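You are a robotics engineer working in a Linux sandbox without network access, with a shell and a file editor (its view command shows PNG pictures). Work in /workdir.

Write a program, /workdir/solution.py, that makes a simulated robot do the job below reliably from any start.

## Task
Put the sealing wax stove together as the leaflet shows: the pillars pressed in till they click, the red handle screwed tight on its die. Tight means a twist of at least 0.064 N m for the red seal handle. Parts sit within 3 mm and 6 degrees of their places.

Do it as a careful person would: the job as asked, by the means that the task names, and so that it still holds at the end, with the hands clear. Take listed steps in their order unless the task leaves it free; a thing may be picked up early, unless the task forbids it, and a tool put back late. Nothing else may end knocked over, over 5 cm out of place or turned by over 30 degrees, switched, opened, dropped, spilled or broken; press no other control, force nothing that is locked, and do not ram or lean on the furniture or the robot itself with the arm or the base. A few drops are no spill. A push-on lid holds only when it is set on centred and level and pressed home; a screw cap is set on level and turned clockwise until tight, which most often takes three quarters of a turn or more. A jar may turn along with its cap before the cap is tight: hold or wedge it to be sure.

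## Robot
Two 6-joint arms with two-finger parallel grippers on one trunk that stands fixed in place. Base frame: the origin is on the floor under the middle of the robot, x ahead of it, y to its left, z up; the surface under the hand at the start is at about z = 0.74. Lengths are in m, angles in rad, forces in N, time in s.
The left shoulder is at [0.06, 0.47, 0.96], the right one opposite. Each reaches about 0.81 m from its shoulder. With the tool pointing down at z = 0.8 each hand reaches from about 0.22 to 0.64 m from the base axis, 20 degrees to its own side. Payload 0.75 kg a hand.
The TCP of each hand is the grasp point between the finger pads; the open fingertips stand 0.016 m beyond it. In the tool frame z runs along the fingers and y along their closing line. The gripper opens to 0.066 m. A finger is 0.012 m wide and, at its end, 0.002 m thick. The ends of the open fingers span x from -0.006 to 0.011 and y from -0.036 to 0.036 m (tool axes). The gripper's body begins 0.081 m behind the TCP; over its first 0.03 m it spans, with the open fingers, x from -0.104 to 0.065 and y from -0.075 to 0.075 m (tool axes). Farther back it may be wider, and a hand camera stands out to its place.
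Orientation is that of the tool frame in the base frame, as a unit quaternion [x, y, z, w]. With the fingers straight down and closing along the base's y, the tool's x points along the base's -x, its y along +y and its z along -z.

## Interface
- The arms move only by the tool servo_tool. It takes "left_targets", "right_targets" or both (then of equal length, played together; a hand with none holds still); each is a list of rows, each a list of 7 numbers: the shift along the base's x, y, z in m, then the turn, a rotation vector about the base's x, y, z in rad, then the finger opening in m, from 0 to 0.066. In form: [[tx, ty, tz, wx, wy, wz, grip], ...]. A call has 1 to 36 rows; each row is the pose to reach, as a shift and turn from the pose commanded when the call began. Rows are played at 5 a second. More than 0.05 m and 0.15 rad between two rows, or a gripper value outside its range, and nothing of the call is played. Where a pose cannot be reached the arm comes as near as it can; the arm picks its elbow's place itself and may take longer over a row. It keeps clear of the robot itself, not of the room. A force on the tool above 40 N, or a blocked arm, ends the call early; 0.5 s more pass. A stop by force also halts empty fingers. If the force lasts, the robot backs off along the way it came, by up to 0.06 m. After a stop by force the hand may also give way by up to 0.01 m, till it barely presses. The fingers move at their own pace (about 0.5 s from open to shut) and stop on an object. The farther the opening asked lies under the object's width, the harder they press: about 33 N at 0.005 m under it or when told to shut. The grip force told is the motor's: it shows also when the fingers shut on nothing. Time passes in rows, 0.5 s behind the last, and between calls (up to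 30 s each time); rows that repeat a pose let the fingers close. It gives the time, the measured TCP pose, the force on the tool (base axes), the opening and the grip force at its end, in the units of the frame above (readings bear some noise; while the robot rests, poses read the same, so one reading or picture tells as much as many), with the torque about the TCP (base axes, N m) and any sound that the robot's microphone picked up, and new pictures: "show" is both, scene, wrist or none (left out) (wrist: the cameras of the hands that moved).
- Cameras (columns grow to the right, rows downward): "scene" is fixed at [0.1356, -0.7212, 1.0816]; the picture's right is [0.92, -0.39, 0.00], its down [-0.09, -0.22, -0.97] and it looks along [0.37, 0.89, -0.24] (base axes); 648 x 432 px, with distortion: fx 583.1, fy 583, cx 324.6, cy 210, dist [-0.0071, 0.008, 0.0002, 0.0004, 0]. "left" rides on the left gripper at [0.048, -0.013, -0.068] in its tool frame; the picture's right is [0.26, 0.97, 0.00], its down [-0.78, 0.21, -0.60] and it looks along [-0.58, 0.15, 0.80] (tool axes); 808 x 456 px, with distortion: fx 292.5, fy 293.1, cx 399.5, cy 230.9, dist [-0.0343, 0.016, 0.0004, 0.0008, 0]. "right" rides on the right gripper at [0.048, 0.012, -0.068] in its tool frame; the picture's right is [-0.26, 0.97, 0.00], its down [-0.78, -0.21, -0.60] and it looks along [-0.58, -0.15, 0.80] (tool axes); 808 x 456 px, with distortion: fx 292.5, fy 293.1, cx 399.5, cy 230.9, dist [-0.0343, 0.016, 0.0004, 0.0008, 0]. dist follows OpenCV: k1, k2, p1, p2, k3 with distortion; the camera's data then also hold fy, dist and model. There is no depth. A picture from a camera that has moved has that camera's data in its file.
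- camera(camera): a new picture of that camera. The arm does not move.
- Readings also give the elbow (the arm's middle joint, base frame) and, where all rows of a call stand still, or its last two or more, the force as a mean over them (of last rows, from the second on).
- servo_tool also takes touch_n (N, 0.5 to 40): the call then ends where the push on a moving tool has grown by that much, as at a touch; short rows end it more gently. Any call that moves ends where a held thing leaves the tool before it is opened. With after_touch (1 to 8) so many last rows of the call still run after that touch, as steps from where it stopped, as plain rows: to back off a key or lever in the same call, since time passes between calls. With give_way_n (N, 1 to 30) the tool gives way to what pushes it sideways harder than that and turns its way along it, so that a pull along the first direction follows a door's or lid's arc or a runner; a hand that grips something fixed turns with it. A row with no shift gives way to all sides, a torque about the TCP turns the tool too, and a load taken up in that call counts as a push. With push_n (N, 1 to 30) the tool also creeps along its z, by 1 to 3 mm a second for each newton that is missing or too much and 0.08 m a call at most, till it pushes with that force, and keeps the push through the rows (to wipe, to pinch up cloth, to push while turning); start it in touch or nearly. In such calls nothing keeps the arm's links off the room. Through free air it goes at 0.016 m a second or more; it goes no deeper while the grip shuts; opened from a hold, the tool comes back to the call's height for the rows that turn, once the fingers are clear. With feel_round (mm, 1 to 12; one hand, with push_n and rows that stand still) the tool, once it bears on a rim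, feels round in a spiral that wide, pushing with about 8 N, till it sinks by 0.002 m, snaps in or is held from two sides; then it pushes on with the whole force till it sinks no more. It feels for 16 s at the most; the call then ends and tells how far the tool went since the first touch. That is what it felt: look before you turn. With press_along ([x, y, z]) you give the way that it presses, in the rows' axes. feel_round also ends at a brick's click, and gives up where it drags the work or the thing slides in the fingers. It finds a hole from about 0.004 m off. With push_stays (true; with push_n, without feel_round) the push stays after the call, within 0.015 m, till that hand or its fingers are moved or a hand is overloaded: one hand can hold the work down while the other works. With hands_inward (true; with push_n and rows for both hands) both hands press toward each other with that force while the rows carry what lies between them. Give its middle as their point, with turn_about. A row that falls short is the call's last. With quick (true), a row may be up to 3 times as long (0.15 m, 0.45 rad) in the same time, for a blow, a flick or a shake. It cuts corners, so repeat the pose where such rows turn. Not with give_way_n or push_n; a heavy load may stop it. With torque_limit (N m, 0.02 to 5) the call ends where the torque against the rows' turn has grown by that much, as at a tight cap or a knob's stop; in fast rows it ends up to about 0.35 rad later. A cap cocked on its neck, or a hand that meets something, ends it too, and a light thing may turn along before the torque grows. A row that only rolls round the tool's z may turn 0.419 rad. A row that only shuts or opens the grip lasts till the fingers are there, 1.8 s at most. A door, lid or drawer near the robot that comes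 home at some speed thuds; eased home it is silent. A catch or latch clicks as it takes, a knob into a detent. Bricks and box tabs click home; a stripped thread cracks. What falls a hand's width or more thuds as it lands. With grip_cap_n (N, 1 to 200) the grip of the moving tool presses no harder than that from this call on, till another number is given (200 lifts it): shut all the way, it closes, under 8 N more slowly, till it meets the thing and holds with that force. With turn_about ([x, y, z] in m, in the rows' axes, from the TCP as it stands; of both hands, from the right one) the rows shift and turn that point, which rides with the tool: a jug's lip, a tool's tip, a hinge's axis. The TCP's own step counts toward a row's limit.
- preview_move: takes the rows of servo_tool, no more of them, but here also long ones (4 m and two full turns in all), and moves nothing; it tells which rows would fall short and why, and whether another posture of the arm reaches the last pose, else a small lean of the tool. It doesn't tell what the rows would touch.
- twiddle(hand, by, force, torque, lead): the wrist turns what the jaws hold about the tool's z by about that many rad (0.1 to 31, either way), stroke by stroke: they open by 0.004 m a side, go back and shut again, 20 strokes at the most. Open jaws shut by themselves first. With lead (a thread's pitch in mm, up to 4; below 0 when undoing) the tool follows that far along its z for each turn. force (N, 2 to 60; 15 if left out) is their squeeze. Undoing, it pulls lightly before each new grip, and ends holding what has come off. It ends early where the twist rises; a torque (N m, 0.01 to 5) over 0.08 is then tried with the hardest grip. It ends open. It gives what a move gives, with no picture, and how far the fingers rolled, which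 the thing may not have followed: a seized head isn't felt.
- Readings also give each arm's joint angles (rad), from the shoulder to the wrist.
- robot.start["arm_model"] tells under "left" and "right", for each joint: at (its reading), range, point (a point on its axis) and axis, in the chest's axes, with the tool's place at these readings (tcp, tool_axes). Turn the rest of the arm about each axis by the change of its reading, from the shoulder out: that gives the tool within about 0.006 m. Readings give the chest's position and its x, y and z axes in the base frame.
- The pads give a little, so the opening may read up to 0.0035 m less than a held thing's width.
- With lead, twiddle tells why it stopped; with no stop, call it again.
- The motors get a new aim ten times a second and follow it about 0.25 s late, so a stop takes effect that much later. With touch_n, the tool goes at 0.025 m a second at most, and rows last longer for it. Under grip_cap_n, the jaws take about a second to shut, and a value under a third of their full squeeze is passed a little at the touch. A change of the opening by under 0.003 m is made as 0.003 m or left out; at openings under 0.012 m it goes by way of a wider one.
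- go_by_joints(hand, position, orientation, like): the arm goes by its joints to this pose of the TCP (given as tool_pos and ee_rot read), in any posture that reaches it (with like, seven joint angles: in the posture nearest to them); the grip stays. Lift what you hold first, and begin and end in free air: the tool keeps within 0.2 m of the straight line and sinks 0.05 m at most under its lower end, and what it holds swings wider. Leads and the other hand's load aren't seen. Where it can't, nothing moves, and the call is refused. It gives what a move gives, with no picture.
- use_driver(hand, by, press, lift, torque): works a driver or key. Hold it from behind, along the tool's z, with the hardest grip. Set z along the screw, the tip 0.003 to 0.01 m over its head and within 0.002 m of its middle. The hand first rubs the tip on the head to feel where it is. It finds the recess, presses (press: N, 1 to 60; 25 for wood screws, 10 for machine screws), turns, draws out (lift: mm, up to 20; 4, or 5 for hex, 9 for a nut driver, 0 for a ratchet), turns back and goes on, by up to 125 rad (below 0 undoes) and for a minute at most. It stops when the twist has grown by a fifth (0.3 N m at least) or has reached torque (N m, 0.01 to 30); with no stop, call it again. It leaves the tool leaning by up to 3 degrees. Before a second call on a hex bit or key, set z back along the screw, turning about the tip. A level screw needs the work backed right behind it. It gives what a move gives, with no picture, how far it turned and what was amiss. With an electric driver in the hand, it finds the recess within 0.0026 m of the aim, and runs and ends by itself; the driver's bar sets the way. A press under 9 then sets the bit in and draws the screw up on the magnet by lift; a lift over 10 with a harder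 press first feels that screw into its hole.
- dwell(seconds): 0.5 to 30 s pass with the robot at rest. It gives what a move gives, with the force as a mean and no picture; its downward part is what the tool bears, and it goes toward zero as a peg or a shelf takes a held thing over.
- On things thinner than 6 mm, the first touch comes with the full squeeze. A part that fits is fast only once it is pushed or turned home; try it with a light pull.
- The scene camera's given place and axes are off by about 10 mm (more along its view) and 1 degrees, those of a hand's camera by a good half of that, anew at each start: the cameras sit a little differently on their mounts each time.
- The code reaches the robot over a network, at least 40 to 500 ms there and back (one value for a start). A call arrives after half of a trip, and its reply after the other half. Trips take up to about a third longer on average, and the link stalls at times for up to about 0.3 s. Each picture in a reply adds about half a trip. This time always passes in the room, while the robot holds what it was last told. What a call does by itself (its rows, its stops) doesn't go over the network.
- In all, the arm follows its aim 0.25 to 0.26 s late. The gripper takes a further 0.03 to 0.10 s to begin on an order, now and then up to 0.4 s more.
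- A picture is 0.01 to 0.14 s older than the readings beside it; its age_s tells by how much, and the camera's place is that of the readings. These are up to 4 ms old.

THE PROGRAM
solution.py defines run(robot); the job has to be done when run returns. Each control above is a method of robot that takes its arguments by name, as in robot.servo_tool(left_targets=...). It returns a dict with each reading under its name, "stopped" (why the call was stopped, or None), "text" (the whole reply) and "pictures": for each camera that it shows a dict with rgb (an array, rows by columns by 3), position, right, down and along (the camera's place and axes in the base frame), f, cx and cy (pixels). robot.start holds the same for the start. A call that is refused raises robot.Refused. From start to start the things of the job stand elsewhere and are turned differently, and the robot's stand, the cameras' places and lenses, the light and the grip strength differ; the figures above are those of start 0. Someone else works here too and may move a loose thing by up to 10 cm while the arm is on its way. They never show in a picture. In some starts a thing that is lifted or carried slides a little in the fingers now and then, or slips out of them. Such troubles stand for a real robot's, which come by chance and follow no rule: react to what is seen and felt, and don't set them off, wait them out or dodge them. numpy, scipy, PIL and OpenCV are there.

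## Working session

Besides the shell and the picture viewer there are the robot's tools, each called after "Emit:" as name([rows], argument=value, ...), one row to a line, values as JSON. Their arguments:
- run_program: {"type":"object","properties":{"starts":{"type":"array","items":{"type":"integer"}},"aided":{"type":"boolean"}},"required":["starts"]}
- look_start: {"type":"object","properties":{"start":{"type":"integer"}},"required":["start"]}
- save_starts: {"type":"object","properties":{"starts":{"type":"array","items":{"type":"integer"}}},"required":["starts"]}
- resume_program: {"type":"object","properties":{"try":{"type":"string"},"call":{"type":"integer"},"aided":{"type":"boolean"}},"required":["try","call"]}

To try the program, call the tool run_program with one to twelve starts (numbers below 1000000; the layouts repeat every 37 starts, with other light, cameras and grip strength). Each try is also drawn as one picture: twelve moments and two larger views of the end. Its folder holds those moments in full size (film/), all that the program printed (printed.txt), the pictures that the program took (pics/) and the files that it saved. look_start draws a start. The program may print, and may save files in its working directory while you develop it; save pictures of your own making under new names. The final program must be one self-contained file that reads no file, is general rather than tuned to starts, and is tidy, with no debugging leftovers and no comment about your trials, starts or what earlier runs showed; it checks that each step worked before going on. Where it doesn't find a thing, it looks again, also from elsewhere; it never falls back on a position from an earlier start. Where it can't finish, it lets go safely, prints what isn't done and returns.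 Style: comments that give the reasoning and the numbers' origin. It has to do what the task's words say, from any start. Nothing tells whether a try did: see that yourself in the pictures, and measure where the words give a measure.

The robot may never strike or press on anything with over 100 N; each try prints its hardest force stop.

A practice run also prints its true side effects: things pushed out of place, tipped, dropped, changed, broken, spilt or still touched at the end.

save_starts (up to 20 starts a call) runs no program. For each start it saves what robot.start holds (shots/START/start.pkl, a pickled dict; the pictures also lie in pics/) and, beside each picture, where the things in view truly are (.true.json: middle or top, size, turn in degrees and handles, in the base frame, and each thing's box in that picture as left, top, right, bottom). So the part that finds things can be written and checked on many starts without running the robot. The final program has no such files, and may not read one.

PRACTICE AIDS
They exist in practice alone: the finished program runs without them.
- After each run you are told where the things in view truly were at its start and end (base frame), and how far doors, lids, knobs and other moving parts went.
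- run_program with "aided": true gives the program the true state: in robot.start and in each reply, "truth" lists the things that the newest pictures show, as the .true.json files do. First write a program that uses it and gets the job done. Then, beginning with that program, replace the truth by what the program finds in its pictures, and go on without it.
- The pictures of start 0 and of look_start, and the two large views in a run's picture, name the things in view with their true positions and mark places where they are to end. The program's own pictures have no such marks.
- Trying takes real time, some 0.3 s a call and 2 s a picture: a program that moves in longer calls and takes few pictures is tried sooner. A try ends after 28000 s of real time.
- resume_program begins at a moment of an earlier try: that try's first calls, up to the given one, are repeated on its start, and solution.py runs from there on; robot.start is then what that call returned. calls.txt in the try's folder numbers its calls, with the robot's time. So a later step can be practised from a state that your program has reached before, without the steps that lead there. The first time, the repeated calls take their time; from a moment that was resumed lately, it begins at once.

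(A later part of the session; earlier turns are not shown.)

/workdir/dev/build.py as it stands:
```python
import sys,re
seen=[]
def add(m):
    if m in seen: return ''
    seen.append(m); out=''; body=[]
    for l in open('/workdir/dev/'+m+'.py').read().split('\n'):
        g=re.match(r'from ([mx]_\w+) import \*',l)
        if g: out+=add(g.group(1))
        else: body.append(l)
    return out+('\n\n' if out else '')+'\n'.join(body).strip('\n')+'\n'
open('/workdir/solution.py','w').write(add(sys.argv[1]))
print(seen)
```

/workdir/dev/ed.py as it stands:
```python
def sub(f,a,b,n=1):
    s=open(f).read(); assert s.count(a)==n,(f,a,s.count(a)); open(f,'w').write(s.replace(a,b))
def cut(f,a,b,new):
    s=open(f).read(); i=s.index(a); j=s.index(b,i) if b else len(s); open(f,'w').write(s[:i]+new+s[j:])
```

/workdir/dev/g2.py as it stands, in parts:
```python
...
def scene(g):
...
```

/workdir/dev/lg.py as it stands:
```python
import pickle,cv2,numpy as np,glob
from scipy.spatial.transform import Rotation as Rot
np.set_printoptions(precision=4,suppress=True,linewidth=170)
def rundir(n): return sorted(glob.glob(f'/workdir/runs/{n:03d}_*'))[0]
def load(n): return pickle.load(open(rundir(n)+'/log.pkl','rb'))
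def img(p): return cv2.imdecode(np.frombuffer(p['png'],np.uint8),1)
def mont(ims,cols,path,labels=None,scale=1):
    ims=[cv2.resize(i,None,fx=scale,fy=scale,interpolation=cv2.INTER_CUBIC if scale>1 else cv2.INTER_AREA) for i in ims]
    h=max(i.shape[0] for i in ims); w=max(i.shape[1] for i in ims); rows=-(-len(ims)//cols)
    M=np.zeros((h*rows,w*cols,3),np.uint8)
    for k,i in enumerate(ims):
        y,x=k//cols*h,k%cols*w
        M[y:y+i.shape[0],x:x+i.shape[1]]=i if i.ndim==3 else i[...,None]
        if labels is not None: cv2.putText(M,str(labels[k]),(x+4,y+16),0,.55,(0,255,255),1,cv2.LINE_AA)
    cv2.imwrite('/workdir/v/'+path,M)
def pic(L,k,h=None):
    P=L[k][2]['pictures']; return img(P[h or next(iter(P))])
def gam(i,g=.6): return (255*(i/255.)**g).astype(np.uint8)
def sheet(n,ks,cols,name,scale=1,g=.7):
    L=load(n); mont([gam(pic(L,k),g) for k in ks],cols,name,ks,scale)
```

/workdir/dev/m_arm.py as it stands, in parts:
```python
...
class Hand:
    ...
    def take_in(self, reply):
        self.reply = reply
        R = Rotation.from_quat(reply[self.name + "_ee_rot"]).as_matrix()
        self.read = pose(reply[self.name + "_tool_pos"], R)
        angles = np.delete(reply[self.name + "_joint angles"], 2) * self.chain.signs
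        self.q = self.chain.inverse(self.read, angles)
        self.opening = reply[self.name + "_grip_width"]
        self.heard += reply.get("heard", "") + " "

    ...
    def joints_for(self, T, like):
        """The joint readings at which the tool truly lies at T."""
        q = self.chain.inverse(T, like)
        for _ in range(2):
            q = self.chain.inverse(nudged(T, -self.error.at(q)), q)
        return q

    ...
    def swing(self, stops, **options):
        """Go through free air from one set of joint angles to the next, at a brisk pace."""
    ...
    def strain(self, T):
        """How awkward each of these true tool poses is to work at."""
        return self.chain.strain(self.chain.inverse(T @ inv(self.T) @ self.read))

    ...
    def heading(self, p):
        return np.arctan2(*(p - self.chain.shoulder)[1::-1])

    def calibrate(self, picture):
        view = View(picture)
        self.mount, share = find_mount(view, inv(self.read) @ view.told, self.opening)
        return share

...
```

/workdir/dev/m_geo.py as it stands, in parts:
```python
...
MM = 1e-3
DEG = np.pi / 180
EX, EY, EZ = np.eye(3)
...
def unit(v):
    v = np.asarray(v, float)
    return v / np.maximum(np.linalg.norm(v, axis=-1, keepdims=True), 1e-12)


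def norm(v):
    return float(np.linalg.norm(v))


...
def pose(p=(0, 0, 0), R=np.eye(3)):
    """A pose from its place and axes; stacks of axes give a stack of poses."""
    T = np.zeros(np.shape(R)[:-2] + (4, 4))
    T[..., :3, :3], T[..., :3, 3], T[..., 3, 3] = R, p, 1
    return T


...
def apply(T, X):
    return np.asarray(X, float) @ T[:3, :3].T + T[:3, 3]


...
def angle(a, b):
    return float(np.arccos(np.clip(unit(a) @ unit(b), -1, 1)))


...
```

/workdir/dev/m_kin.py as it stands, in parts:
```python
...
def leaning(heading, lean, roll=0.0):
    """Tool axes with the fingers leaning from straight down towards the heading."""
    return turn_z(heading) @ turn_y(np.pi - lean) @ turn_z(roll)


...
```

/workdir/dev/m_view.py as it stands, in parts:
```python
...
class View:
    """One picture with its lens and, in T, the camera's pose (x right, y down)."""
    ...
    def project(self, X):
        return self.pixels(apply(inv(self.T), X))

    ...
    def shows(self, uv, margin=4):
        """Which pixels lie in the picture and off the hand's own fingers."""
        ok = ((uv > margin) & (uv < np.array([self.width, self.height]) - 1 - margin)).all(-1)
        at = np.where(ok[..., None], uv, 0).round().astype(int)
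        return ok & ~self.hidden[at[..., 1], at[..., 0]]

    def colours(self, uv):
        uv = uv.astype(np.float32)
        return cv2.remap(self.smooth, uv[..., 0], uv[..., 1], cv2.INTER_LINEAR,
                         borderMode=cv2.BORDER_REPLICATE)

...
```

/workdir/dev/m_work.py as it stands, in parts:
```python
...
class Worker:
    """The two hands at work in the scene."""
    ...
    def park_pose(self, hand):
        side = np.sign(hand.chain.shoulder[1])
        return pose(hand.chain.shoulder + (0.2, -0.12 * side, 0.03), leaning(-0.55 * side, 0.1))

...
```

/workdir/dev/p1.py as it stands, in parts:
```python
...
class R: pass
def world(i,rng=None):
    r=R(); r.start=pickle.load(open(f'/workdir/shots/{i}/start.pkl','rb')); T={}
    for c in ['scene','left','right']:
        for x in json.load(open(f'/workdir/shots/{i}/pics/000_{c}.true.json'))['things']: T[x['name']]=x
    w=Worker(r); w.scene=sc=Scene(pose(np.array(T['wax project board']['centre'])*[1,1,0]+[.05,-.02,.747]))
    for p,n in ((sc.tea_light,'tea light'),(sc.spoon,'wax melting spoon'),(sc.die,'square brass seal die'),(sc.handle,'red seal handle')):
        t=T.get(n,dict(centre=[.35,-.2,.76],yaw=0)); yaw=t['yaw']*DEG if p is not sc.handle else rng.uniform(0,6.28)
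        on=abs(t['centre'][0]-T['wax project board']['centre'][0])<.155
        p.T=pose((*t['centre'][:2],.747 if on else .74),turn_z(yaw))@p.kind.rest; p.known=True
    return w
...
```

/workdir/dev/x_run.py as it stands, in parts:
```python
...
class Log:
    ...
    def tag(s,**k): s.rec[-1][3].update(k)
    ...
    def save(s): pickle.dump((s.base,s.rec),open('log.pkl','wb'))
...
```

Emit:
run_program(starts=[5,31], aided=true)

```text
start 5: the program ran to its end; ended at 358 s after 188 calls; force stops 0; side effects: none; picture: runs/012_start5/film.png
truly, at the start (base frame, m): tea light middle [0.301, 0.262, 0.757], turned -123.0 degrees; copper hob plate middle [0.365, 0.14, 0.761], turned -90.0 degrees; wax melting spoon middle [0.335, -0.137, 0.754], turned -40.0 degrees; square brass seal die middle [0.393, -0.042, 0.76], turned 50.0 degrees; brass pillar middle [0.425, 0.24, 0.78], turned 90.0 degrees; brass pillar middle [0.425, 0.3, 0.78], turned 90.0 degrees; brass pillar middle [0.495, 0.24, 0.78], turned 90.0 degrees; brass pillar middle [0.495, 0.3, 0.78], turned 90.0 degrees; red seal handle middle [0.602, -0.126, 0.759], turned 149.0 degrees; wax project board middle [0.455, 0.05, 0.75], turned -90.0 degrees; walnut stove base middle [0.505, 0.03, 0.784], turned -90.0 degrees
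truly, at the end (base frame, m): tea light middle [0.301, 0.262, 0.757], turned -123.0 degrees; copper hob plate middle [0.365, 0.14, 0.761], turned -90.0 degrees; wax melting spoon middle [0.335, -0.137, 0.754], turned -40.0 degrees; square brass seal die middle [0.474, -0.038, 0.772], turned 90.0 degrees; brass pillar middle [0.525, 0.101, 0.787], turned 89.0 degrees; brass pillar middle [0.425, 0.3, 0.78], turned 90.0 degrees; brass pillar middle [0.525, 0.059, 0.787], turned 75.0 degrees; brass pillar middle [0.495, 0.3, 0.78], turned 90.0 degrees; red seal handle middle [0.435, -0.037, 0.775], turned -93.0 degrees; walnut stove base middle [0.504, 0.03, 0.784], turned -90.0 degrees; wax project board middle [0.455, 0.05, 0.75], turned -90.0 degrees; wax stove leaflet middle [0.793, 0.105, 0.873], turned -102.0 degrees
 87 90.0 base [-1. -0. 37.] -90.0 torque [-0.14, 0.25, 0.05] lag [-3. 46. -5.  3.  6. -1.] 0.1
178 move r t341.0 off [-1.2 -2.  -5.5 -0.4  0.5 -0.2] F [6.9, 5.5, -4.7] g36.0 q [ 0.7  1.2  0.3  0.1  1.7 -1.5]
179 grip r t343.0 off [-0.2 -0.3 -2.7 -0.2  0.2 -0.2] F [11.9, 11.0, -4.5] g0.0 q [ 0.7  1.2  0.3  0.1  1.7 -1.5]
   >> shut 24 handle [-70. -67.  28.] 87 -93.0 die [-31. -68.  25.] 87 90.0 base [-1. -0. 37.] -90.0 torque [-0.22, 0.27, 0.0] lag [ -1.  10.  65.  -1. -29.   2.] 19.5
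180 move r t345.0 off [-0.7 -3.1 -3.5 -0.3  0.5  0.1] F [-0.4, -0.9, -4.7] g0.0 q [ 0.8  1.   0.7  0.1  1.4 -0.9]
   >> cap 34 False handle [-70. -67.  28.] 87 -93.0 die [-31. -68.  25.] 87 90.0 base [-1. -0. 37.] -90.0 torque [0.16, -0.07, -0.03] lag [-5. 36. 17.  5. -1. -6.] 19.0
181 grip r t346.1 off [ 0.6  1.   1.6  0.2 -0.3 -0. ] F [16.1, 15.4, -3.0] g36.0 q [ 0.8  1.   0.7  0.1  1.4 -0.9]
   >> open handle [-70. -67.  28.] 87 -93.0 die [-31. -68.  25.] 87 90.0 base [-1. -0. 37.] -90.0 torque [-0.18, 0.27, -0.01] lag [-4. 34. 16.  3. -4. -4.] 0.0
182 move r t348.9 off [-0.7 -0.6  2.6 -0.   0.  -0. ] F [-4.5, -4.1, -0.6] g36.0 q [ 0.7  1.2  0.3  0.1  1.7 -1.5]
183 grip r t350.1 off [ 1.3  0.9  4.6  0.4 -0.5  0. ] F [-5.6, -5.6, 2.4] g0.0 q [ 0.7  1.2  0.3  0.1  1.7 -1.5]
   >> shut 200 handle [-70. -67.  28.] 87 -93.0 die [-31. -68.  25.] 87 90.0 base [-1. -0. 37.] -90.0 torque [0.1, 0.0, -0.01] lag [  0. -12.  60.  -1. -26.  -5.] 26.5
184 move r t352.1 off [ 0.1 -1.4 -1.4 -0.3 -0.1  0.2] F [16.3, 15.4, -2.5] g0.0 q [ 0.8  1.   0.7  0.1  1.3 -0.9]
   >> cap 34 False handle [-70. -67.  28.] 87 -93.0 die [-31. -68.  25.] 87 90.0 base [-1. -0. 37.] -90.0 torque [-0.1, 0.08, 0.04] lag [-1. 34. 12. -2. -3. -4.] 25.8
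185 grip r t353.5 off [-0.   0.1  0.3  0.  -0.2 -0. ] F [11.7, 10.8, -3.3] g36.0 q [ 0.8  1.   0.7  0.1  1.3 -0.9]
   >> open handle [-70. -67.  28.] 87 -93.0 die [-31. -68.  25.] 87 90.0 base [-1. -0. 37.] -90.0 torque [0.03, 0.09, 0.02] lag [-1. 31. 16. -4. -7. -4.] 0.1
186 move r t356.2 off [ 1.6  1.1  9.7  0.6 -0.8  0.2] F [-3.9, -3.1, 2.6] g36.0 q [ 0.7  1.2  0.2  0.1  1.7 -1.5]
187 move r t358.0 off [ 1.9  0.6  7.3  0.8 -0.8  0.1] F [4.5, 3.8, -0.3] g36.0 q [ 0.7  1.1  0.3  0.1  1.7 -1.5]
188 look 191/0.54 inn [ 0.6  1.5  0.9  0.5  0.  -0.1] base 401/0.71 [-2.4  0.9 -3.5 -0.1  0.3  0.2]
     sight False 155/0.28 moved [-0. -0.  0.  0.  0.  0.] handle foot [-28.3 -75.7  29.4] axis [ 1.  -1.2 57.3] yaw -27 true [-70. -67.  28.] t87 y-93.0
real 594.521570444107

start 31: the program ran to its end; ended at 357 s after 206 calls; force stops 0; side effects: none; picture: runs/012_start31/film.png
truly, at the start (base frame, m): tea light middle [0.382, 0.145, 0.755], turned -69.0 degrees; copper hob plate middle [0.465, 0.14, 0.761], turned -90.0 degrees; wax melting spoon middle [0.506, -0.01, 0.754], turned -86.0 degrees; square brass seal die middle [0.551, -0.237, 0.76], turned 56.0 degrees; brass pillar middle [0.525, 0.24, 0.78], turned 90.0 degrees; brass pillar middle [0.525, 0.3, 0.78], turned 90.0 degrees; brass pillar middle [0.595, 0.24, 0.78], turned 90.0 degrees; brass pillar middle [0.595, 0.3, 0.78], turned 90.0 degrees; red seal handle middle [0.431, -0.014, 0.759], turned 58.0 degrees; wax project board middle [0.555, 0.05, 0.75], turned -90.0 degrees; walnut stove base middle [0.605, 0.03, 0.784], turned -90.0 degrees
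truly, at the end (base frame, m): tea light middle [0.381, 0.145, 0.754], turned -69.0 degrees; copper hob plate middle [0.465, 0.14, 0.761], turned -90.0 degrees; wax melting spoon middle [0.506, -0.01, 0.754], turned -86.0 degrees; square brass seal die middle [0.579, -0.04, 0.768], turned 86.0 degrees; brass pillar middle [0.626, 0.101, 0.787], turned 45.0 degrees; brass pillar middle [0.525, 0.3, 0.78], turned 90.0 degrees; brass pillar middle [0.626, 0.059, 0.787], turned 150.0 degrees; brass pillar middle [0.595, 0.3, 0.78], turned 90.0 degrees; red seal handle middle [0.579, -0.04, 0.807], turned -135.0 degrees; walnut stove base middle [0.605, 0.03, 0.784], turned -90.0 degrees; wax project board middle [0.555, 0.05, 0.75], turned -90.0 degrees; wax stove leaflet middle [0.883, 0.139, 0.873], turned -79.0 degrees
 -0. 37.] -90.0 torque [-0.17, 0.14, 0.23] lag [ -1.  36.  11.   5.  -4. -12.] 0.0
196 move r t342.1 off [-2.3 -0.1 -6.7 -0.3  0.5 -0.1] F [-0.7, -0.2, -3.9] g36.3 q [ 0.5  1.1  0.6  0.7  1.1 -1.2]
197 grip r t343.1 off [-0.1 -0.4  1.7  0.1 -0.   0.3] F [-11.4, -4.5, 0.1] g26.0 q [ 0.5  1.1  0.6  0.7  1.1 -1.2]
   >> shut 24 handle [-27. -70.  61.] 1 -134.0 die [-26. -70.  23.] 1 87.0 base [-0. -0. 37.] -90.0 torque [0.22, -0.21, -0.17] lag [ 1. 26. 19. -3. -0. -4.] 21.6
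198 move r t345.1 off [-0.6 -0.  -1.2 -0.6 -0.5  1.4] F [17.5, 10.0, 0.1] g26.2 q [ 0.6  0.9  1.1  0.5  0.5 -0.7]
   >> cap 33 False handle [-26. -70.  60.] 0 -135.0 die [-26. -70.  22.] 0 86.0 base [-0. -0. 37.] -90.0 torque [-0.02, 0.2, 0.39] lag [ -1.  39.  -1.   3.   7. -27.] 19.4
199 grip r t346.3 off [-0.6  0.  -0.2  0.2  0.2 -0.8] F [16.7, 10.7, -5.8] g36.1 q [ 0.6  0.9  1.1  0.5  0.5 -0.6]
   >> open handle [-26. -70.  60.] 0 -134.0 die [-26. -70.  21.] 0 86.0 base [-0. -0. 37.] -90.0 torque [-0.15, 0.11, 0.15] lag [ 1. 36.  6. -4. -1. -5.] 0.1
200 move r t348.8 off [ 1.5 -0.6  4.6  0.2 -0.4 -0.1] F [12.3, 6.4, 0.3] g36.1 q [ 0.5  1.1  0.6  0.7  1.1 -1.2]
201 grip r t349.9 off [-0.4 -0.5 -2.  -0.1  0.1 -0. ] F [-13.2, -6.9, 0.3] g26.0 q [ 0.5  1.1  0.6  0.7  1.1 -1.2]
   >> shut 200 handle [-24. -70.  60.] 2 -133.0 die [-26. -70.  22.] 2 87.0 base [-0. -0. 37.] -90.0 torque [0.15, -0.23, -0.18] lag [-2. 16. 18. -5. -3. -1.] 32.5
202 move r t351.7 off [-0.5 -0.6 -0.  -0.5 -1.   2. ] F [16.9, 9.1, -2.1] g26.0 q [ 0.6  0.8  1.1  0.5  0.5 -0.7]
   >> cap 32 False handle [-26. -69.  60.] 0 -135.0 die [-26. -70.  21.] 0 86.0 base [-0. -0. 37.] -90.0 torque [0.04, 0.28, 0.51] lag [ -4.  33.   7.  23.  -0. -57.] 32.9
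203 grip r t352.5 off [-1.  -0.6 -1.3  0.3  1.  -1.5] F [12.1, 7.5, -4.9] g35.9 q [ 0.6  0.8  1.1  0.5  0.5 -0.6]
   >> open handle [-26. -70.  60.] 0 -135.0 die [-26. -70.  21.] 0 86.0 base [-0. -0. 37.] -90.0 torque [-0.03, 0.2, 0.03] lag [ -2.  32.  12.  10.  -2. -13.] 0.0
204 move r t354.9 off [-0.8 -0.5 -6.6 -0.2  0.4 -0. ] F [8.1, 4.3, -3.9] g35.9 q [ 0.5  1.1  0.6  0.7  1.1 -1.2]
205 move r t356.6 off [ 1.  -1.6 -1.   0.   0.1 -0.3] F [-6.6, -2.8, -2.2] g35.9 q [ 0.5  1.   0.7  0.7  1.1 -1.3]
206 look 193/0.94 inn [ 0.  -0.1 -0.2 -0.   0.  -0. ] base 451/0.81 [-0.7  0.2  0.2  0.   0.  -0.5]
     sight True 142/0.67 moved [-0.1  1.  -0.5 -0.7 -0.1 -0. ] handle foot [-26.  -69.   25.3] axis [-0.5  0.4 57.3] yaw -180 true [-26. -70.  60.] t0 y-135.0
real 654.9998579025269
```

```bash
cd /workdir; f(){ grep -E "RESULT|plan|!!|first|strokes|>> (stroke|limit|cap|set|released|shut [0-9])" $1 | sed 's/; the commanded.*//; s/base .*torque/tq/; s/the torque grew by the amount asked//' | cut -c1-175; }; f runs/012_start31/printed.txt; echo; f runs/012_start5/printed.txt | head -32
```

```text
plan pillar left 0.90 True 0.1s
35    !! snap None
RESULT click None
plan pillar left 0.59 True 0.0s
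65    !! snap None
RESULT click None
plan die right 1.98 True 0.1s
RESULT die [-0.6 -0.5  0.3] 1.9162036444990982
plan handle right 2.11 True 0.1s
   >> set handle [-24. -69.  64.] 1 -131.0 die [-24. -69.  22.] 1 90.0 tq [0.15, -0.06, 0.02] lag [ 1. 21.  9. -3.  2.  3.] 32.8
first 29.999999999999996
   >> first handle [-24. -70.  64.] 1 -161.0 die [-25. -70.  22.] 1 87.0 tq [0.19, -0.06, 0.06] lag [-4.  2. 24.  3. -9. -2.] 32.8
   >> released handle [-25. -70.  64.] 0 -161.0 die [-25. -70.  21.] 0 88.0 tq [-0.16, 0.21, -0.14] lag [ -0.  31.  23.   3. -10.   2.] 0.0
strokes right 94.99999999999999 40.0796553858233
   >> stroke 95 95 False handle [-25. -70.  64.] 1 104.0 die [-25. -70.  22.] 1 87.0 tq [0.06, -0.02, 0.13] lag [ -8.   7.  15.   7.  -2. -14.] 32.8
   >> stroke 95 189 False handle [-24. -70.  63.] 1 10.0 die [-25. -70.  22.] 1 87.0 tq [0.09, -0.1, 0.13] lag [ -8.   1.  21.   1.  -8. -10.] 33.0
   >> stroke 95 284 False handle [-25. -70.  63.] 0 -82.0 die [-25. -70.  22.] 0 87.0 tq [0.19, -0.12, 0.11] lag [ -3.  -4.  29.  -8. -12.   7.] 32.8
   >> stroke 95 379 False handle [-25. -70.  63.] 1 -175.0 die [-25. -70.  22.] 1 87.0 tq [0.08, -0.07, 0.15] lag [-4. -1. 23. -1. -9.  5.] 32.7
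   >> stroke 95 474 False handle [-25. -70.  62.] 0 92.0 die [-25. -70.  21.] 0 87.0 tq [0.16, -0.05, 0.14] lag [-5. -1. 18. -1. -8. -3.] 33.2
   >> stroke 95 569 False handle [-25. -70.  62.] 0 -2.0 die [-25. -70.  21.] 0 87.0 tq [0.14, -0.14, 0.1] lag [ -5.  -5.  26.   0. -15.  -3.] 33.3
   >> stroke 95 664 False handle [-25. -70.  61.] 0 -98.0 die [-25. -70.  22.] 0 87.0 tq [0.25, -0.2, 0.09] lag [-4.  4. 13.  2. -4.  0.] 33.4
   >> stroke 95 759 False handle [-25. -70.  61.] 0 166.0 die [-25. -70.  21.] 0 87.0 tq [0.24, -0.13, 0.11] lag [-5.  0. 19.  3. -8. -5.] 33.4
   >> stroke 95 853 False handle [-25. -70.  61.] 1 71.0 die [-25. -70.  22.] 0 87.0 tq [0.06, -0.12, 0.08] lag [ -4.  -1.  22.  -7. -11.  -1.] 33.2
   >> stroke 95 948 False handle [-25. -70.  61.] 0 -24.0 die [-25. -70.  22.] 0 87.0 tq [0.22, -0.19, 0.1] lag [-4. -1. 21. -0. -9.  4.] 33.2
   >> stroke 95 1043 False handle [-25. -70.  60.] 0 -118.0 die [-25. -70.  21.] 0 87.0 tq [0.2, -0.24, 0.24] lag [ -3.  -8.  34.  -9. -20.   5.] 33.0
154    !! None stopped in row 5 (right hand): 
   >> stroke 18 1060 True handle [-26. -70.  64.] 1 -130.0 die [-26. -70.  25.] 1 91.0 tq [-0.02, -0.14, -0.06] lag [0. 0. 0. 0. 0. 0.] 32.7
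162    !! None stopped in row 7 (right hand): 
   >> limit 0.10 33 True handle [-26. -70.  60.] 1 -134.0 die [-25. -70.  22.] 1 87.0 tq [0.04, -0.29, -0.08] lag [0. 0. 0. 0. 0. 0.] 32.9
170    !! None stopped in row 7 (right hand): 
   >> limit 0.15 34 True handle [-27. -70.  62.] 1 -131.0 die [-26. -70.  23.] 1 90.0 tq [0.09, -0.31, -0.04] lag [0. 0. 0. 0. 0. 0.] 33.0
178    !! None stopped in row 4 (right hand): 
   >> limit 0.20 12 True handle [-26. -69.  63.] 1 -133.0 die [-26. -70.  24.] 1 88.0 tq [-0.06, -0.24, -0.07] lag [0. 0. 0. 0. 0. 0.] 32.9
   >> shut 5 handle [-26. -70.  61.] 1 -132.0 die [-26. -70.  22.] 1 88.0 tq [-0.12, 0.16, 0.17] lag [ 0. 18. 24. -7. -2.  1.] 6.6
   >> cap 33 False handle [-26. -70.  60.] 0 -135.0 die [-26. -70.  21.] 0 86.0 tq [-0.03, 0.17, 0.17] lag [ -3.  38.  -2.  11.   9. -21.] 5.2
   >> shut 10 handle [-24. -69.  60.] 2 -134.0 die [-26. -69.  22.] 2 87.0 tq [0.15, -0.12, -0.12] lag [ 0. 27. -9.  3.  8.  3.] 8.7
   >> cap 34 False handle [-26. -70.  60.] 0 -135.0 die [-26. -70.  21.] 0 86.0 tq [0.01, 0.19, 0.21] lag [ -1.  36.   1.   3.   1. -13.] 9.6
   >> shut 16 handle [-26. -70.  60.] 0 -134.0 die [-26. -70.  22.] 0 86.0 tq [-0.08, 0.07, 0.06] lag [ 1. 32.  1. -5.  3. -2.] 14.9
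   >> cap 33 False handle [-26. -70.  60.] 0 -135.0 die [-26. -70.  21.] 0 86.0 tq [0.05, 0.25, 0.3] lag [ -1.  38.  -4.  -1.   8. -18.] 15.0
   >> shut 24 handle [-27. -70.  61.] 1 -134.0 die [-26. -70.  23.] 1 87.0 tq [0.22, -0.21, -0.17] lag [ 1. 26. 19. -3. -0. -4.] 21.6
   >> cap 33 False handle [-26. -70.  60.] 0 -135.0 die [-26. -70.  22.] 0 86.0 tq [-0.02, 0.2, 0.39] lag [ -1.  39.  -1.   3.   7. -27.] 19.4
   >> shut 200 handle [-24. -70.  60.] 2 -133.0 die [-26. -70.  22.] 2 87.0 tq [0.15, -0.23, -0.18] lag [-2. 16. 18. -5. -3. -1.] 32.5
   >> cap 32 False handle [-26. -69.  60.] 0 -135.0 die [-26. -70.  21.] 0 86.0 tq [0.04, 0.28, 0.51] lag [ -4.  33.   7.  23.  -0. -57.] 32.9

plan pillar left 0.02 True 0.0s
38    !! snap None
RESULT click None
plan pillar left 0.02 True 0.0s
64    !! snap None
RESULT click None
plan die right 0.44 True 0.2s
RESULT die [-0.3 -1.   1.9] 0.178701535670441
plan handle right 1.70 True 0.0s
   >> set handle [-24. -69.  64.] 1 -144.0 die [-25. -69.  22.] 1 90.0 tq [-0.11, -0.12, -0.11] lag [-0. 18. 13. -4. -4.  8.] 32.9
first 50.0
   >> first handle [-24. -70.  64.] 1 166.0 die [-25. -70.  22.] 1 87.0 tq [-0.01, -0.19, 0.2] lag [ -2.  -9.  41.  -4. -17.  -5.] 33.0
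   >> released handle [-25. -70.  64.] 0 166.0 die [-25. -70.  21.] 0 88.0 tq [0.21, -0.07, 0.14] lag [-2. 49.  7.  3. -2. -3.] 0.0
strokes right 150.0 10.13861588074567
   >> stroke 150 150 False handle [-27. -69.  64.] 2 20.0 die [-26. -70.  22.] 2 88.0 tq [0.49, -0.28, 0.08] lag [  2.  -1.  27.   0. -17.   2.] 32.4
   >> stroke 150 300 False handle [-28. -69.  63.] 3 -129.0 die [-26. -70.  22.] 3 89.0 tq [0.45, -0.29, 0.11] lag [  1.  -7.  36.   5. -22.  -3.] 33.7
   >> stroke 149 449 False handle [-31. -68.  68.] 6 81.0 die [-27. -70.  28.] 6 90.0 tq [0.5, -0.22, 0.12] lag [  8.  10.  14.   5. -10.  -2.] 32.7
   >> stroke 150 599 False handle [-29. -69.  62.] 4 -70.0 die [-27. -70.  22.] 4 90.0 tq [0.51, -0.23, 0.1] lag [ 3. 16. -7.  4.  4. -6.] 33.0
   >> stroke 150 749 False handle [-27. -71.  61.] 1 140.0 die [-26. -71.  22.] 1 90.0 tq [0.46, -0.21, 0.11] lag [ -1.   2.  21.   1. -14.  -1.] 32.5
   >> stroke 150 899 False handle [-27. -71.  61.] 2 -10.0 die [-26. -70.  22.] 2 87.0 tq [0.21, -0.11, 0.12] lag [ -5. -14.  39.  -1. -21.  -3.] 33.1
140    !! None stopped in row 23 (right hand): 
   >> stroke 137 1036 True handle [-26. -69.  60.] 1 -146.0 die [-26. -70.  22.] 1 87.0 tq [-0.22, 0.19, -0.03] lag [0. 0. 0. 0. 0. 0.] 33.0
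148    !! None stopped in row 3 (right hand): 
   >> limit 0.10 3 True handle [-26. -70.  66.] 0 -140.0 die [-26. -70.  27.] 0 93.0 tq [0.21, -0.07, -0.06] lag [0. 0. 0. 0. 0. 0.] 32.5
156    !! None stopped in row 4 (right hand): 
   >> limit 0.15 15 True handle [-27. -69.  70.] 3 -144.0 die [-25. -70.  31.] 3 89.0 tq [-0.05, -0.21, -0.02] lag [0. 0. 0. 0. 0. 0.] 32.6
   >> limit 0.20 40 False handle [-70. -67.  28.] 87 -93.0 die [-31. -68.  25.] 87 90.0 tq [-0.16, 0.28, -0.01] lag [-2. 40.  2. -1.  5. -5.] 25.7
   >> shut 5 handle [-70. -67.  28.] 87 -93.0 die [-31. -68.  25.] 87 90.0 tq [-0.17, 0.28, 0.05] lag [  1. -32. 140.  -4. -69.  -9.] 6.2
   >> cap 34 False handle [-70. -67.  28.] 87 -93.0 die [-31. -68.  25.] 87 90.0 tq [-0.15, 0.27, 0.04] lag [-0. 42. -1. -4.  5. -5.] 6.3
   >> shut 10 handle [-70. -67.  28.] 87 -93.0 die [-31. -68.  25.] 87 90.0 tq [-0.14, 0.26, 0.05] lag [  0. -10.  61.  -2. -29.  -5.] 0.0
   >> cap 34 False handle [-70. -67.  28.] 87 -93.0 die [-31. -68.  25.] 87 90.0 tq [-0.13, 0.26, 0.01] lag [-4. 33. 18.  6. -9. -6.] 0.0
   >> shut 16 handle [-70. -67.  28.] 87 -93.0 die [-31. -68.  25.] 87 90.0 tq [-0.02, 0.19, 0.06] lag [  1.   9.  52.  -1. -21.   2.] 4.8
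```

```bash
cd /workdir/dev; cat > b1.py <<'E'
from p1 import *
from lg import mont
ims=[];lab=[]
for i in list(range(0,37)):
    w=world(i,np.random.default_rng(0)); sc=w.scene; out='%2d'%i
    for h in w.hands:
        v=View(w.robot.start['pictures'][h.name])
        X=np.array([(x,y,0) for x in range(-170,80,10) for y in range(-280,330,10)])*MM; uv=v.project(apply(sc.work,X)); uv=uv[v.shows(uv)]
        c=v.colours(uv[None])[0]; c=c[c.max(1)>45]; t=np.log((c[:,1]+c[:,2])/2+10)-np.log(c[:,0]+10)
        f=np.median(c[t>np.percentile(t,50)],0)
        X=np.array([(x,y,-7) for x in range(-170,200,10) for y in range(-420,-360,10)])*MM; uv=v.project(apply(sc.work,X)); uv=uv[v.shows(uv)]
        c=v.colours(uv[None])[0] if len(uv) else np.zeros((1,3)); c=c[c.max(1)>=min(45,c.max())]
        out+='  felt %s %.2f table %s'%(f.astype(int),np.percentile(t,75),np.median(c,0).astype(int))
        if i in (1,7,12,20) : ims.append(v.rgb[...,::-1].astype(np.uint8)); lab.append('%d %s'%(i,h.name))
    if i%2==0: print(out)
mont(ims,2,'a.png',lab,.75)
E
python b1.py
```

```text
 0  felt [131 159 151] 0.16 table [0 0 0]  felt [107 126 116] 0.11 table [214 169 111]
 2  felt [118 147 146] 0.20 table [0 0 0]  felt [112 139 129] 0.16 table [224 188 125]
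 4  felt [141 171 170] 0.18 table [0 0 0]  felt [125 151 149] 0.17 table [239 204 148]
 6  felt [124 154 157] 0.20 table [0 0 0]  felt [109 142 148] 0.27 table [219 198 149]
 8  felt [100 123 114] 0.16 table [0 0 0]  felt [110 138 130] 0.18 table [229 192 129]
10  felt [130 149 136] 0.08 table [0 0 0]  felt [102 123 114] 0.13 table [217 177 117]
12  felt [145 180 181] 0.21 table [0 0 0]  felt [122 151 153] 0.20 table [224 190 137]
14  felt [127 151 145] 0.15 table [0 0 0]  felt [103 126 121] 0.17 table [211 177 121]
16  felt [123 152 149] 0.18 table [0 0 0]  felt [100 127 127] 0.21 table [207 175 125]
18  felt [121 153 152] 0.21 table [0 0 0]  felt [100 128 125] 0.22 table [197 167 116]
20  felt [102 126 120] 0.17 table [0 0 0]  felt [106 135 128] 0.19 table [224 192 132]
22  felt [123 151 140] 0.15 table [253 210 142]  felt [116 142 133] 0.15 table [225 184 122]
24  felt [117 141 138] 0.16 table [0 0 0]  felt [ 94 126 126] 0.26 table [200 177 128]
26  felt [112 142 132] 0.19 table [0 0 0]  felt [ 89 116 113] 0.23 table [184 158 109]
28  felt [145 177 171] 0.18 table [0 0 0]  felt [128 152 144] 0.13 table [254 215 146]
30  felt [116 143 137] 0.17 table [0 0 0]  felt [116 144 131] 0.15 table [241 199 130]
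32  felt [103 131 137] 0.24 table [45 43 44]  felt [109 141 149] 0.26 table [227 195 148]
34  felt [111 132 127] 0.14 table [224 186 130]  felt [132 167 167] 0.22 table [243 216 157]
36  felt [113 144 148] 0.23 table [0 0 0]  felt [114 147 145] 0.23 table [242 207 145]
```

View /workdir/v/a.png

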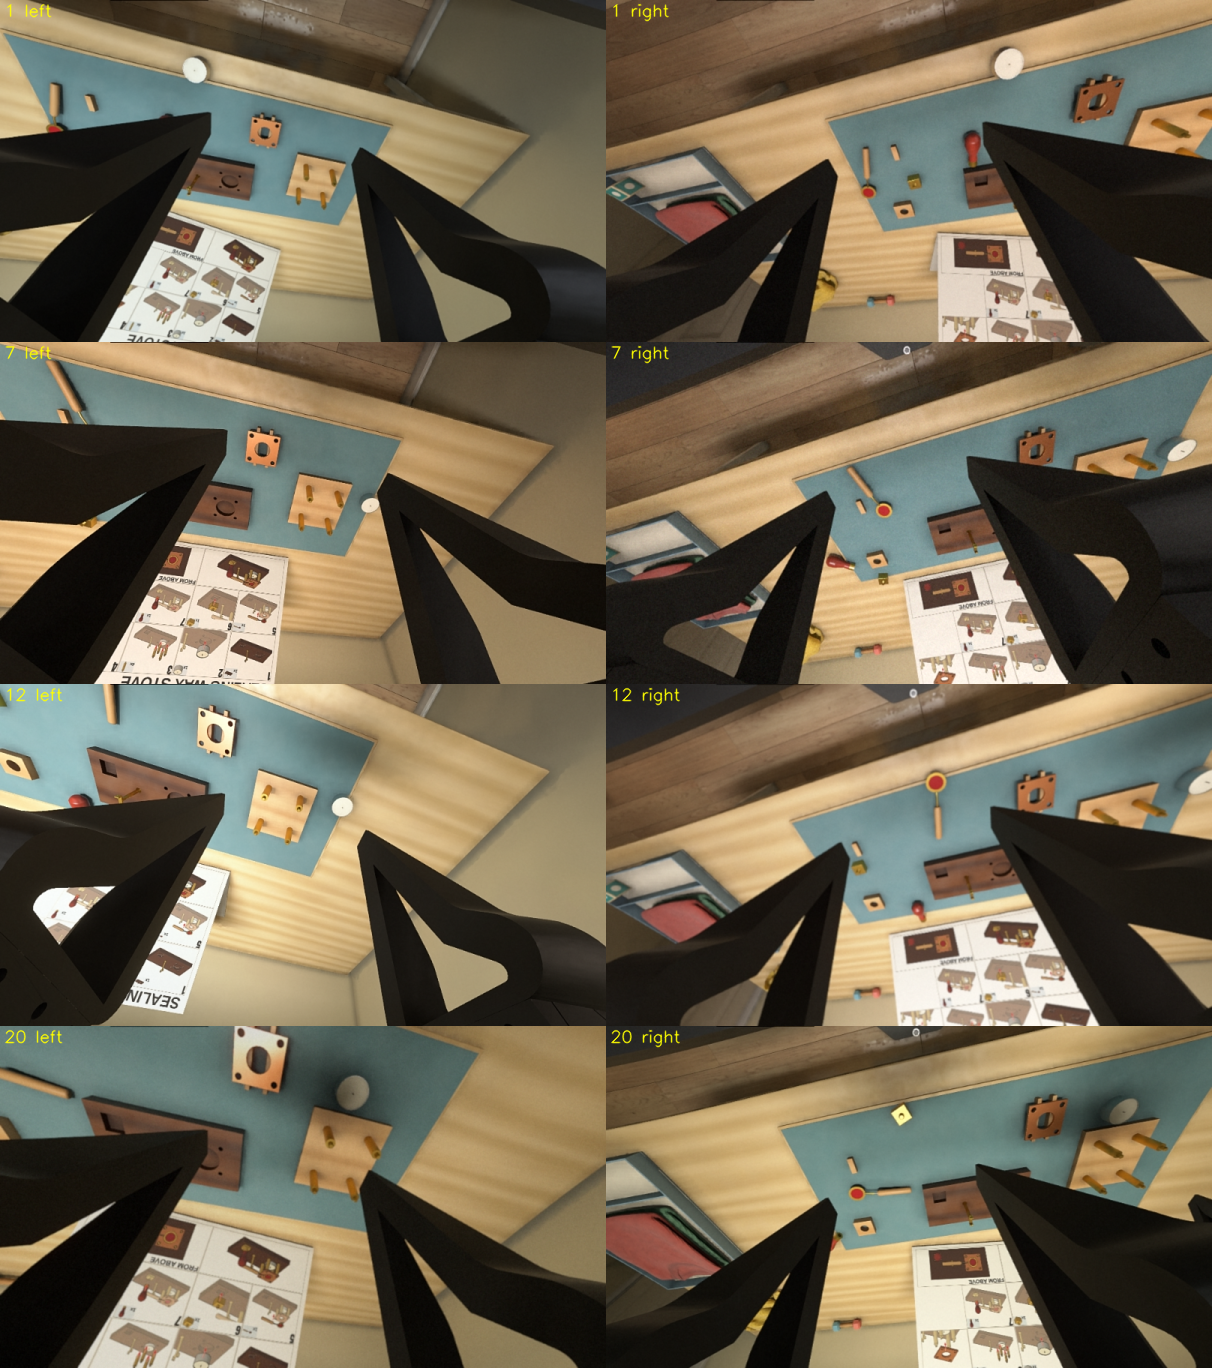

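```bash
cd /workdir/dev; python - <<'E'
from ed import *
sub('m_arm.py','''    def calibrate(self, picture):''','''    def viewpoint(self, p, distance):
        """A tool pose from which the camera sees this point above the fingertips, and its cost."""
        sight = self.mount[:3, 3] + distance * self.mount[:3, :3] @ unit([0, -0.36, 1])
        leans = np.arange(-15, 50, 5) * DEG
        poses = np.array([pose(p - R @ sight, R) for R in leaning(self.heading(p), leans)])
        costs = 3 * self.strain(poses) + (leans / 0.4) ** 2
        return poses[costs.argmin()], costs.min()

    def calibrate(self, picture):''')
import pickle,numpy as np
P=np.array([[pickle.load(open(f'/workdir/shots/{i}/start.pkl','rb'))[h+'_tool_pos'] for h in('left','right')] for i in range(37)]); print(P.min(0),P.max(0),np.linalg.norm(P[:,0]-P[:,1],axis=1).min())
E
cat > x_9.py <<'E'
from x_run import *
def run(robot):
    r=Log(robot); w=Worker(r); L,R=w.hands
    for h in w.hands: h.calibrate(r.start['pictures'][h.name])
    O=np.array(r.truth['wax project board']['centre'])*[1,1,0]+[.05,-.02,.747]
    def see(h,p,d):
        T,c=h.viewpoint(np.array(p),d); h.swing([h.joints_for(T,np.zeros(6))]); r.camera(camera=h.name); r.tag(hand=h.name); print(h.name,T[:3,3]/MM,c)
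    see(R,(.42,-.14,.747),.34); see(L,(.42,.26,.747),.34)
    see(R,O+(.07,-.19,0),.28); see(L,O+(.02,.29,0),.28)
    R.swing([R.joints_for(w.park_pose(R),np.zeros(6))]); see(L,O+(-.09,.02,0),.28)
    r.save()
E
python build.py x_9; python - <<'E'
import sys; sys.path.insert(0,'/workdir/dev')
from p1 import *
np.set_printoptions(precision=2,suppress=True)
for i in (2,33):
    w=world(i,np.random.default_rng(0)); L,R=w.hands; O=w.scene.work[:3,3]
    for h in w.hands: h.calibrate(w.robot.start['pictures'][h.name])
    for h,p,d in ((R,(.42,-.14,.747),.34),(L,(.42,.26,.747),.34),(R,O+(.07,-.19,0),.28),(L,O+(.02,.29,0),.28),(L,O+(-.09,.02,0),.28)):
        T,c=h.viewpoint(np.array(p),d); print(h.name,T[:3,3],angle(T[:3,2],-EZ)/DEG,c)
E
```

```text
[[ 0.2322  0.1237  0.9822]
 [ 0.2753 -0.1422  0.9584]] [[0.4568 0.6723 1.086 ]
 [0.3907 0.0055 1.0839]] 0.18508627717904969
['x_9', 'x_run', 'm_work', 'm_scene', 'm_plan', 'm_arm', 'm_kin', 'm_fit', 'm_model', 'm_view', 'm_geo']
right [ 0.38 -0.16  1.  ] 0.0 0.0001247552837231004
left [0.36 0.27 1.01] 0.0 0.0004401432294455483
right [ 0.52 -0.18  0.94] 9.999999999999975 0.19043546857337407
left [0.48 0.32 0.96] 0.0 0.00017563395864490919
left [0.38 0.07 0.96] 0.0 0.00013595761616842103
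right [ 0.38 -0.16  1.  ] 0.0 0.00010349932597152109
left [0.37 0.26 1.  ] 0.0 0.00045183985411819197
right [ 0.59 -0.15  0.92] 20.00000000000001 0.9786169772425654
left [0.58 0.36 0.94] 4.999999999999992 0.047743149633153445
left [0.47 0.12 0.94] 4.999999999999992 0.047735111326657496
```

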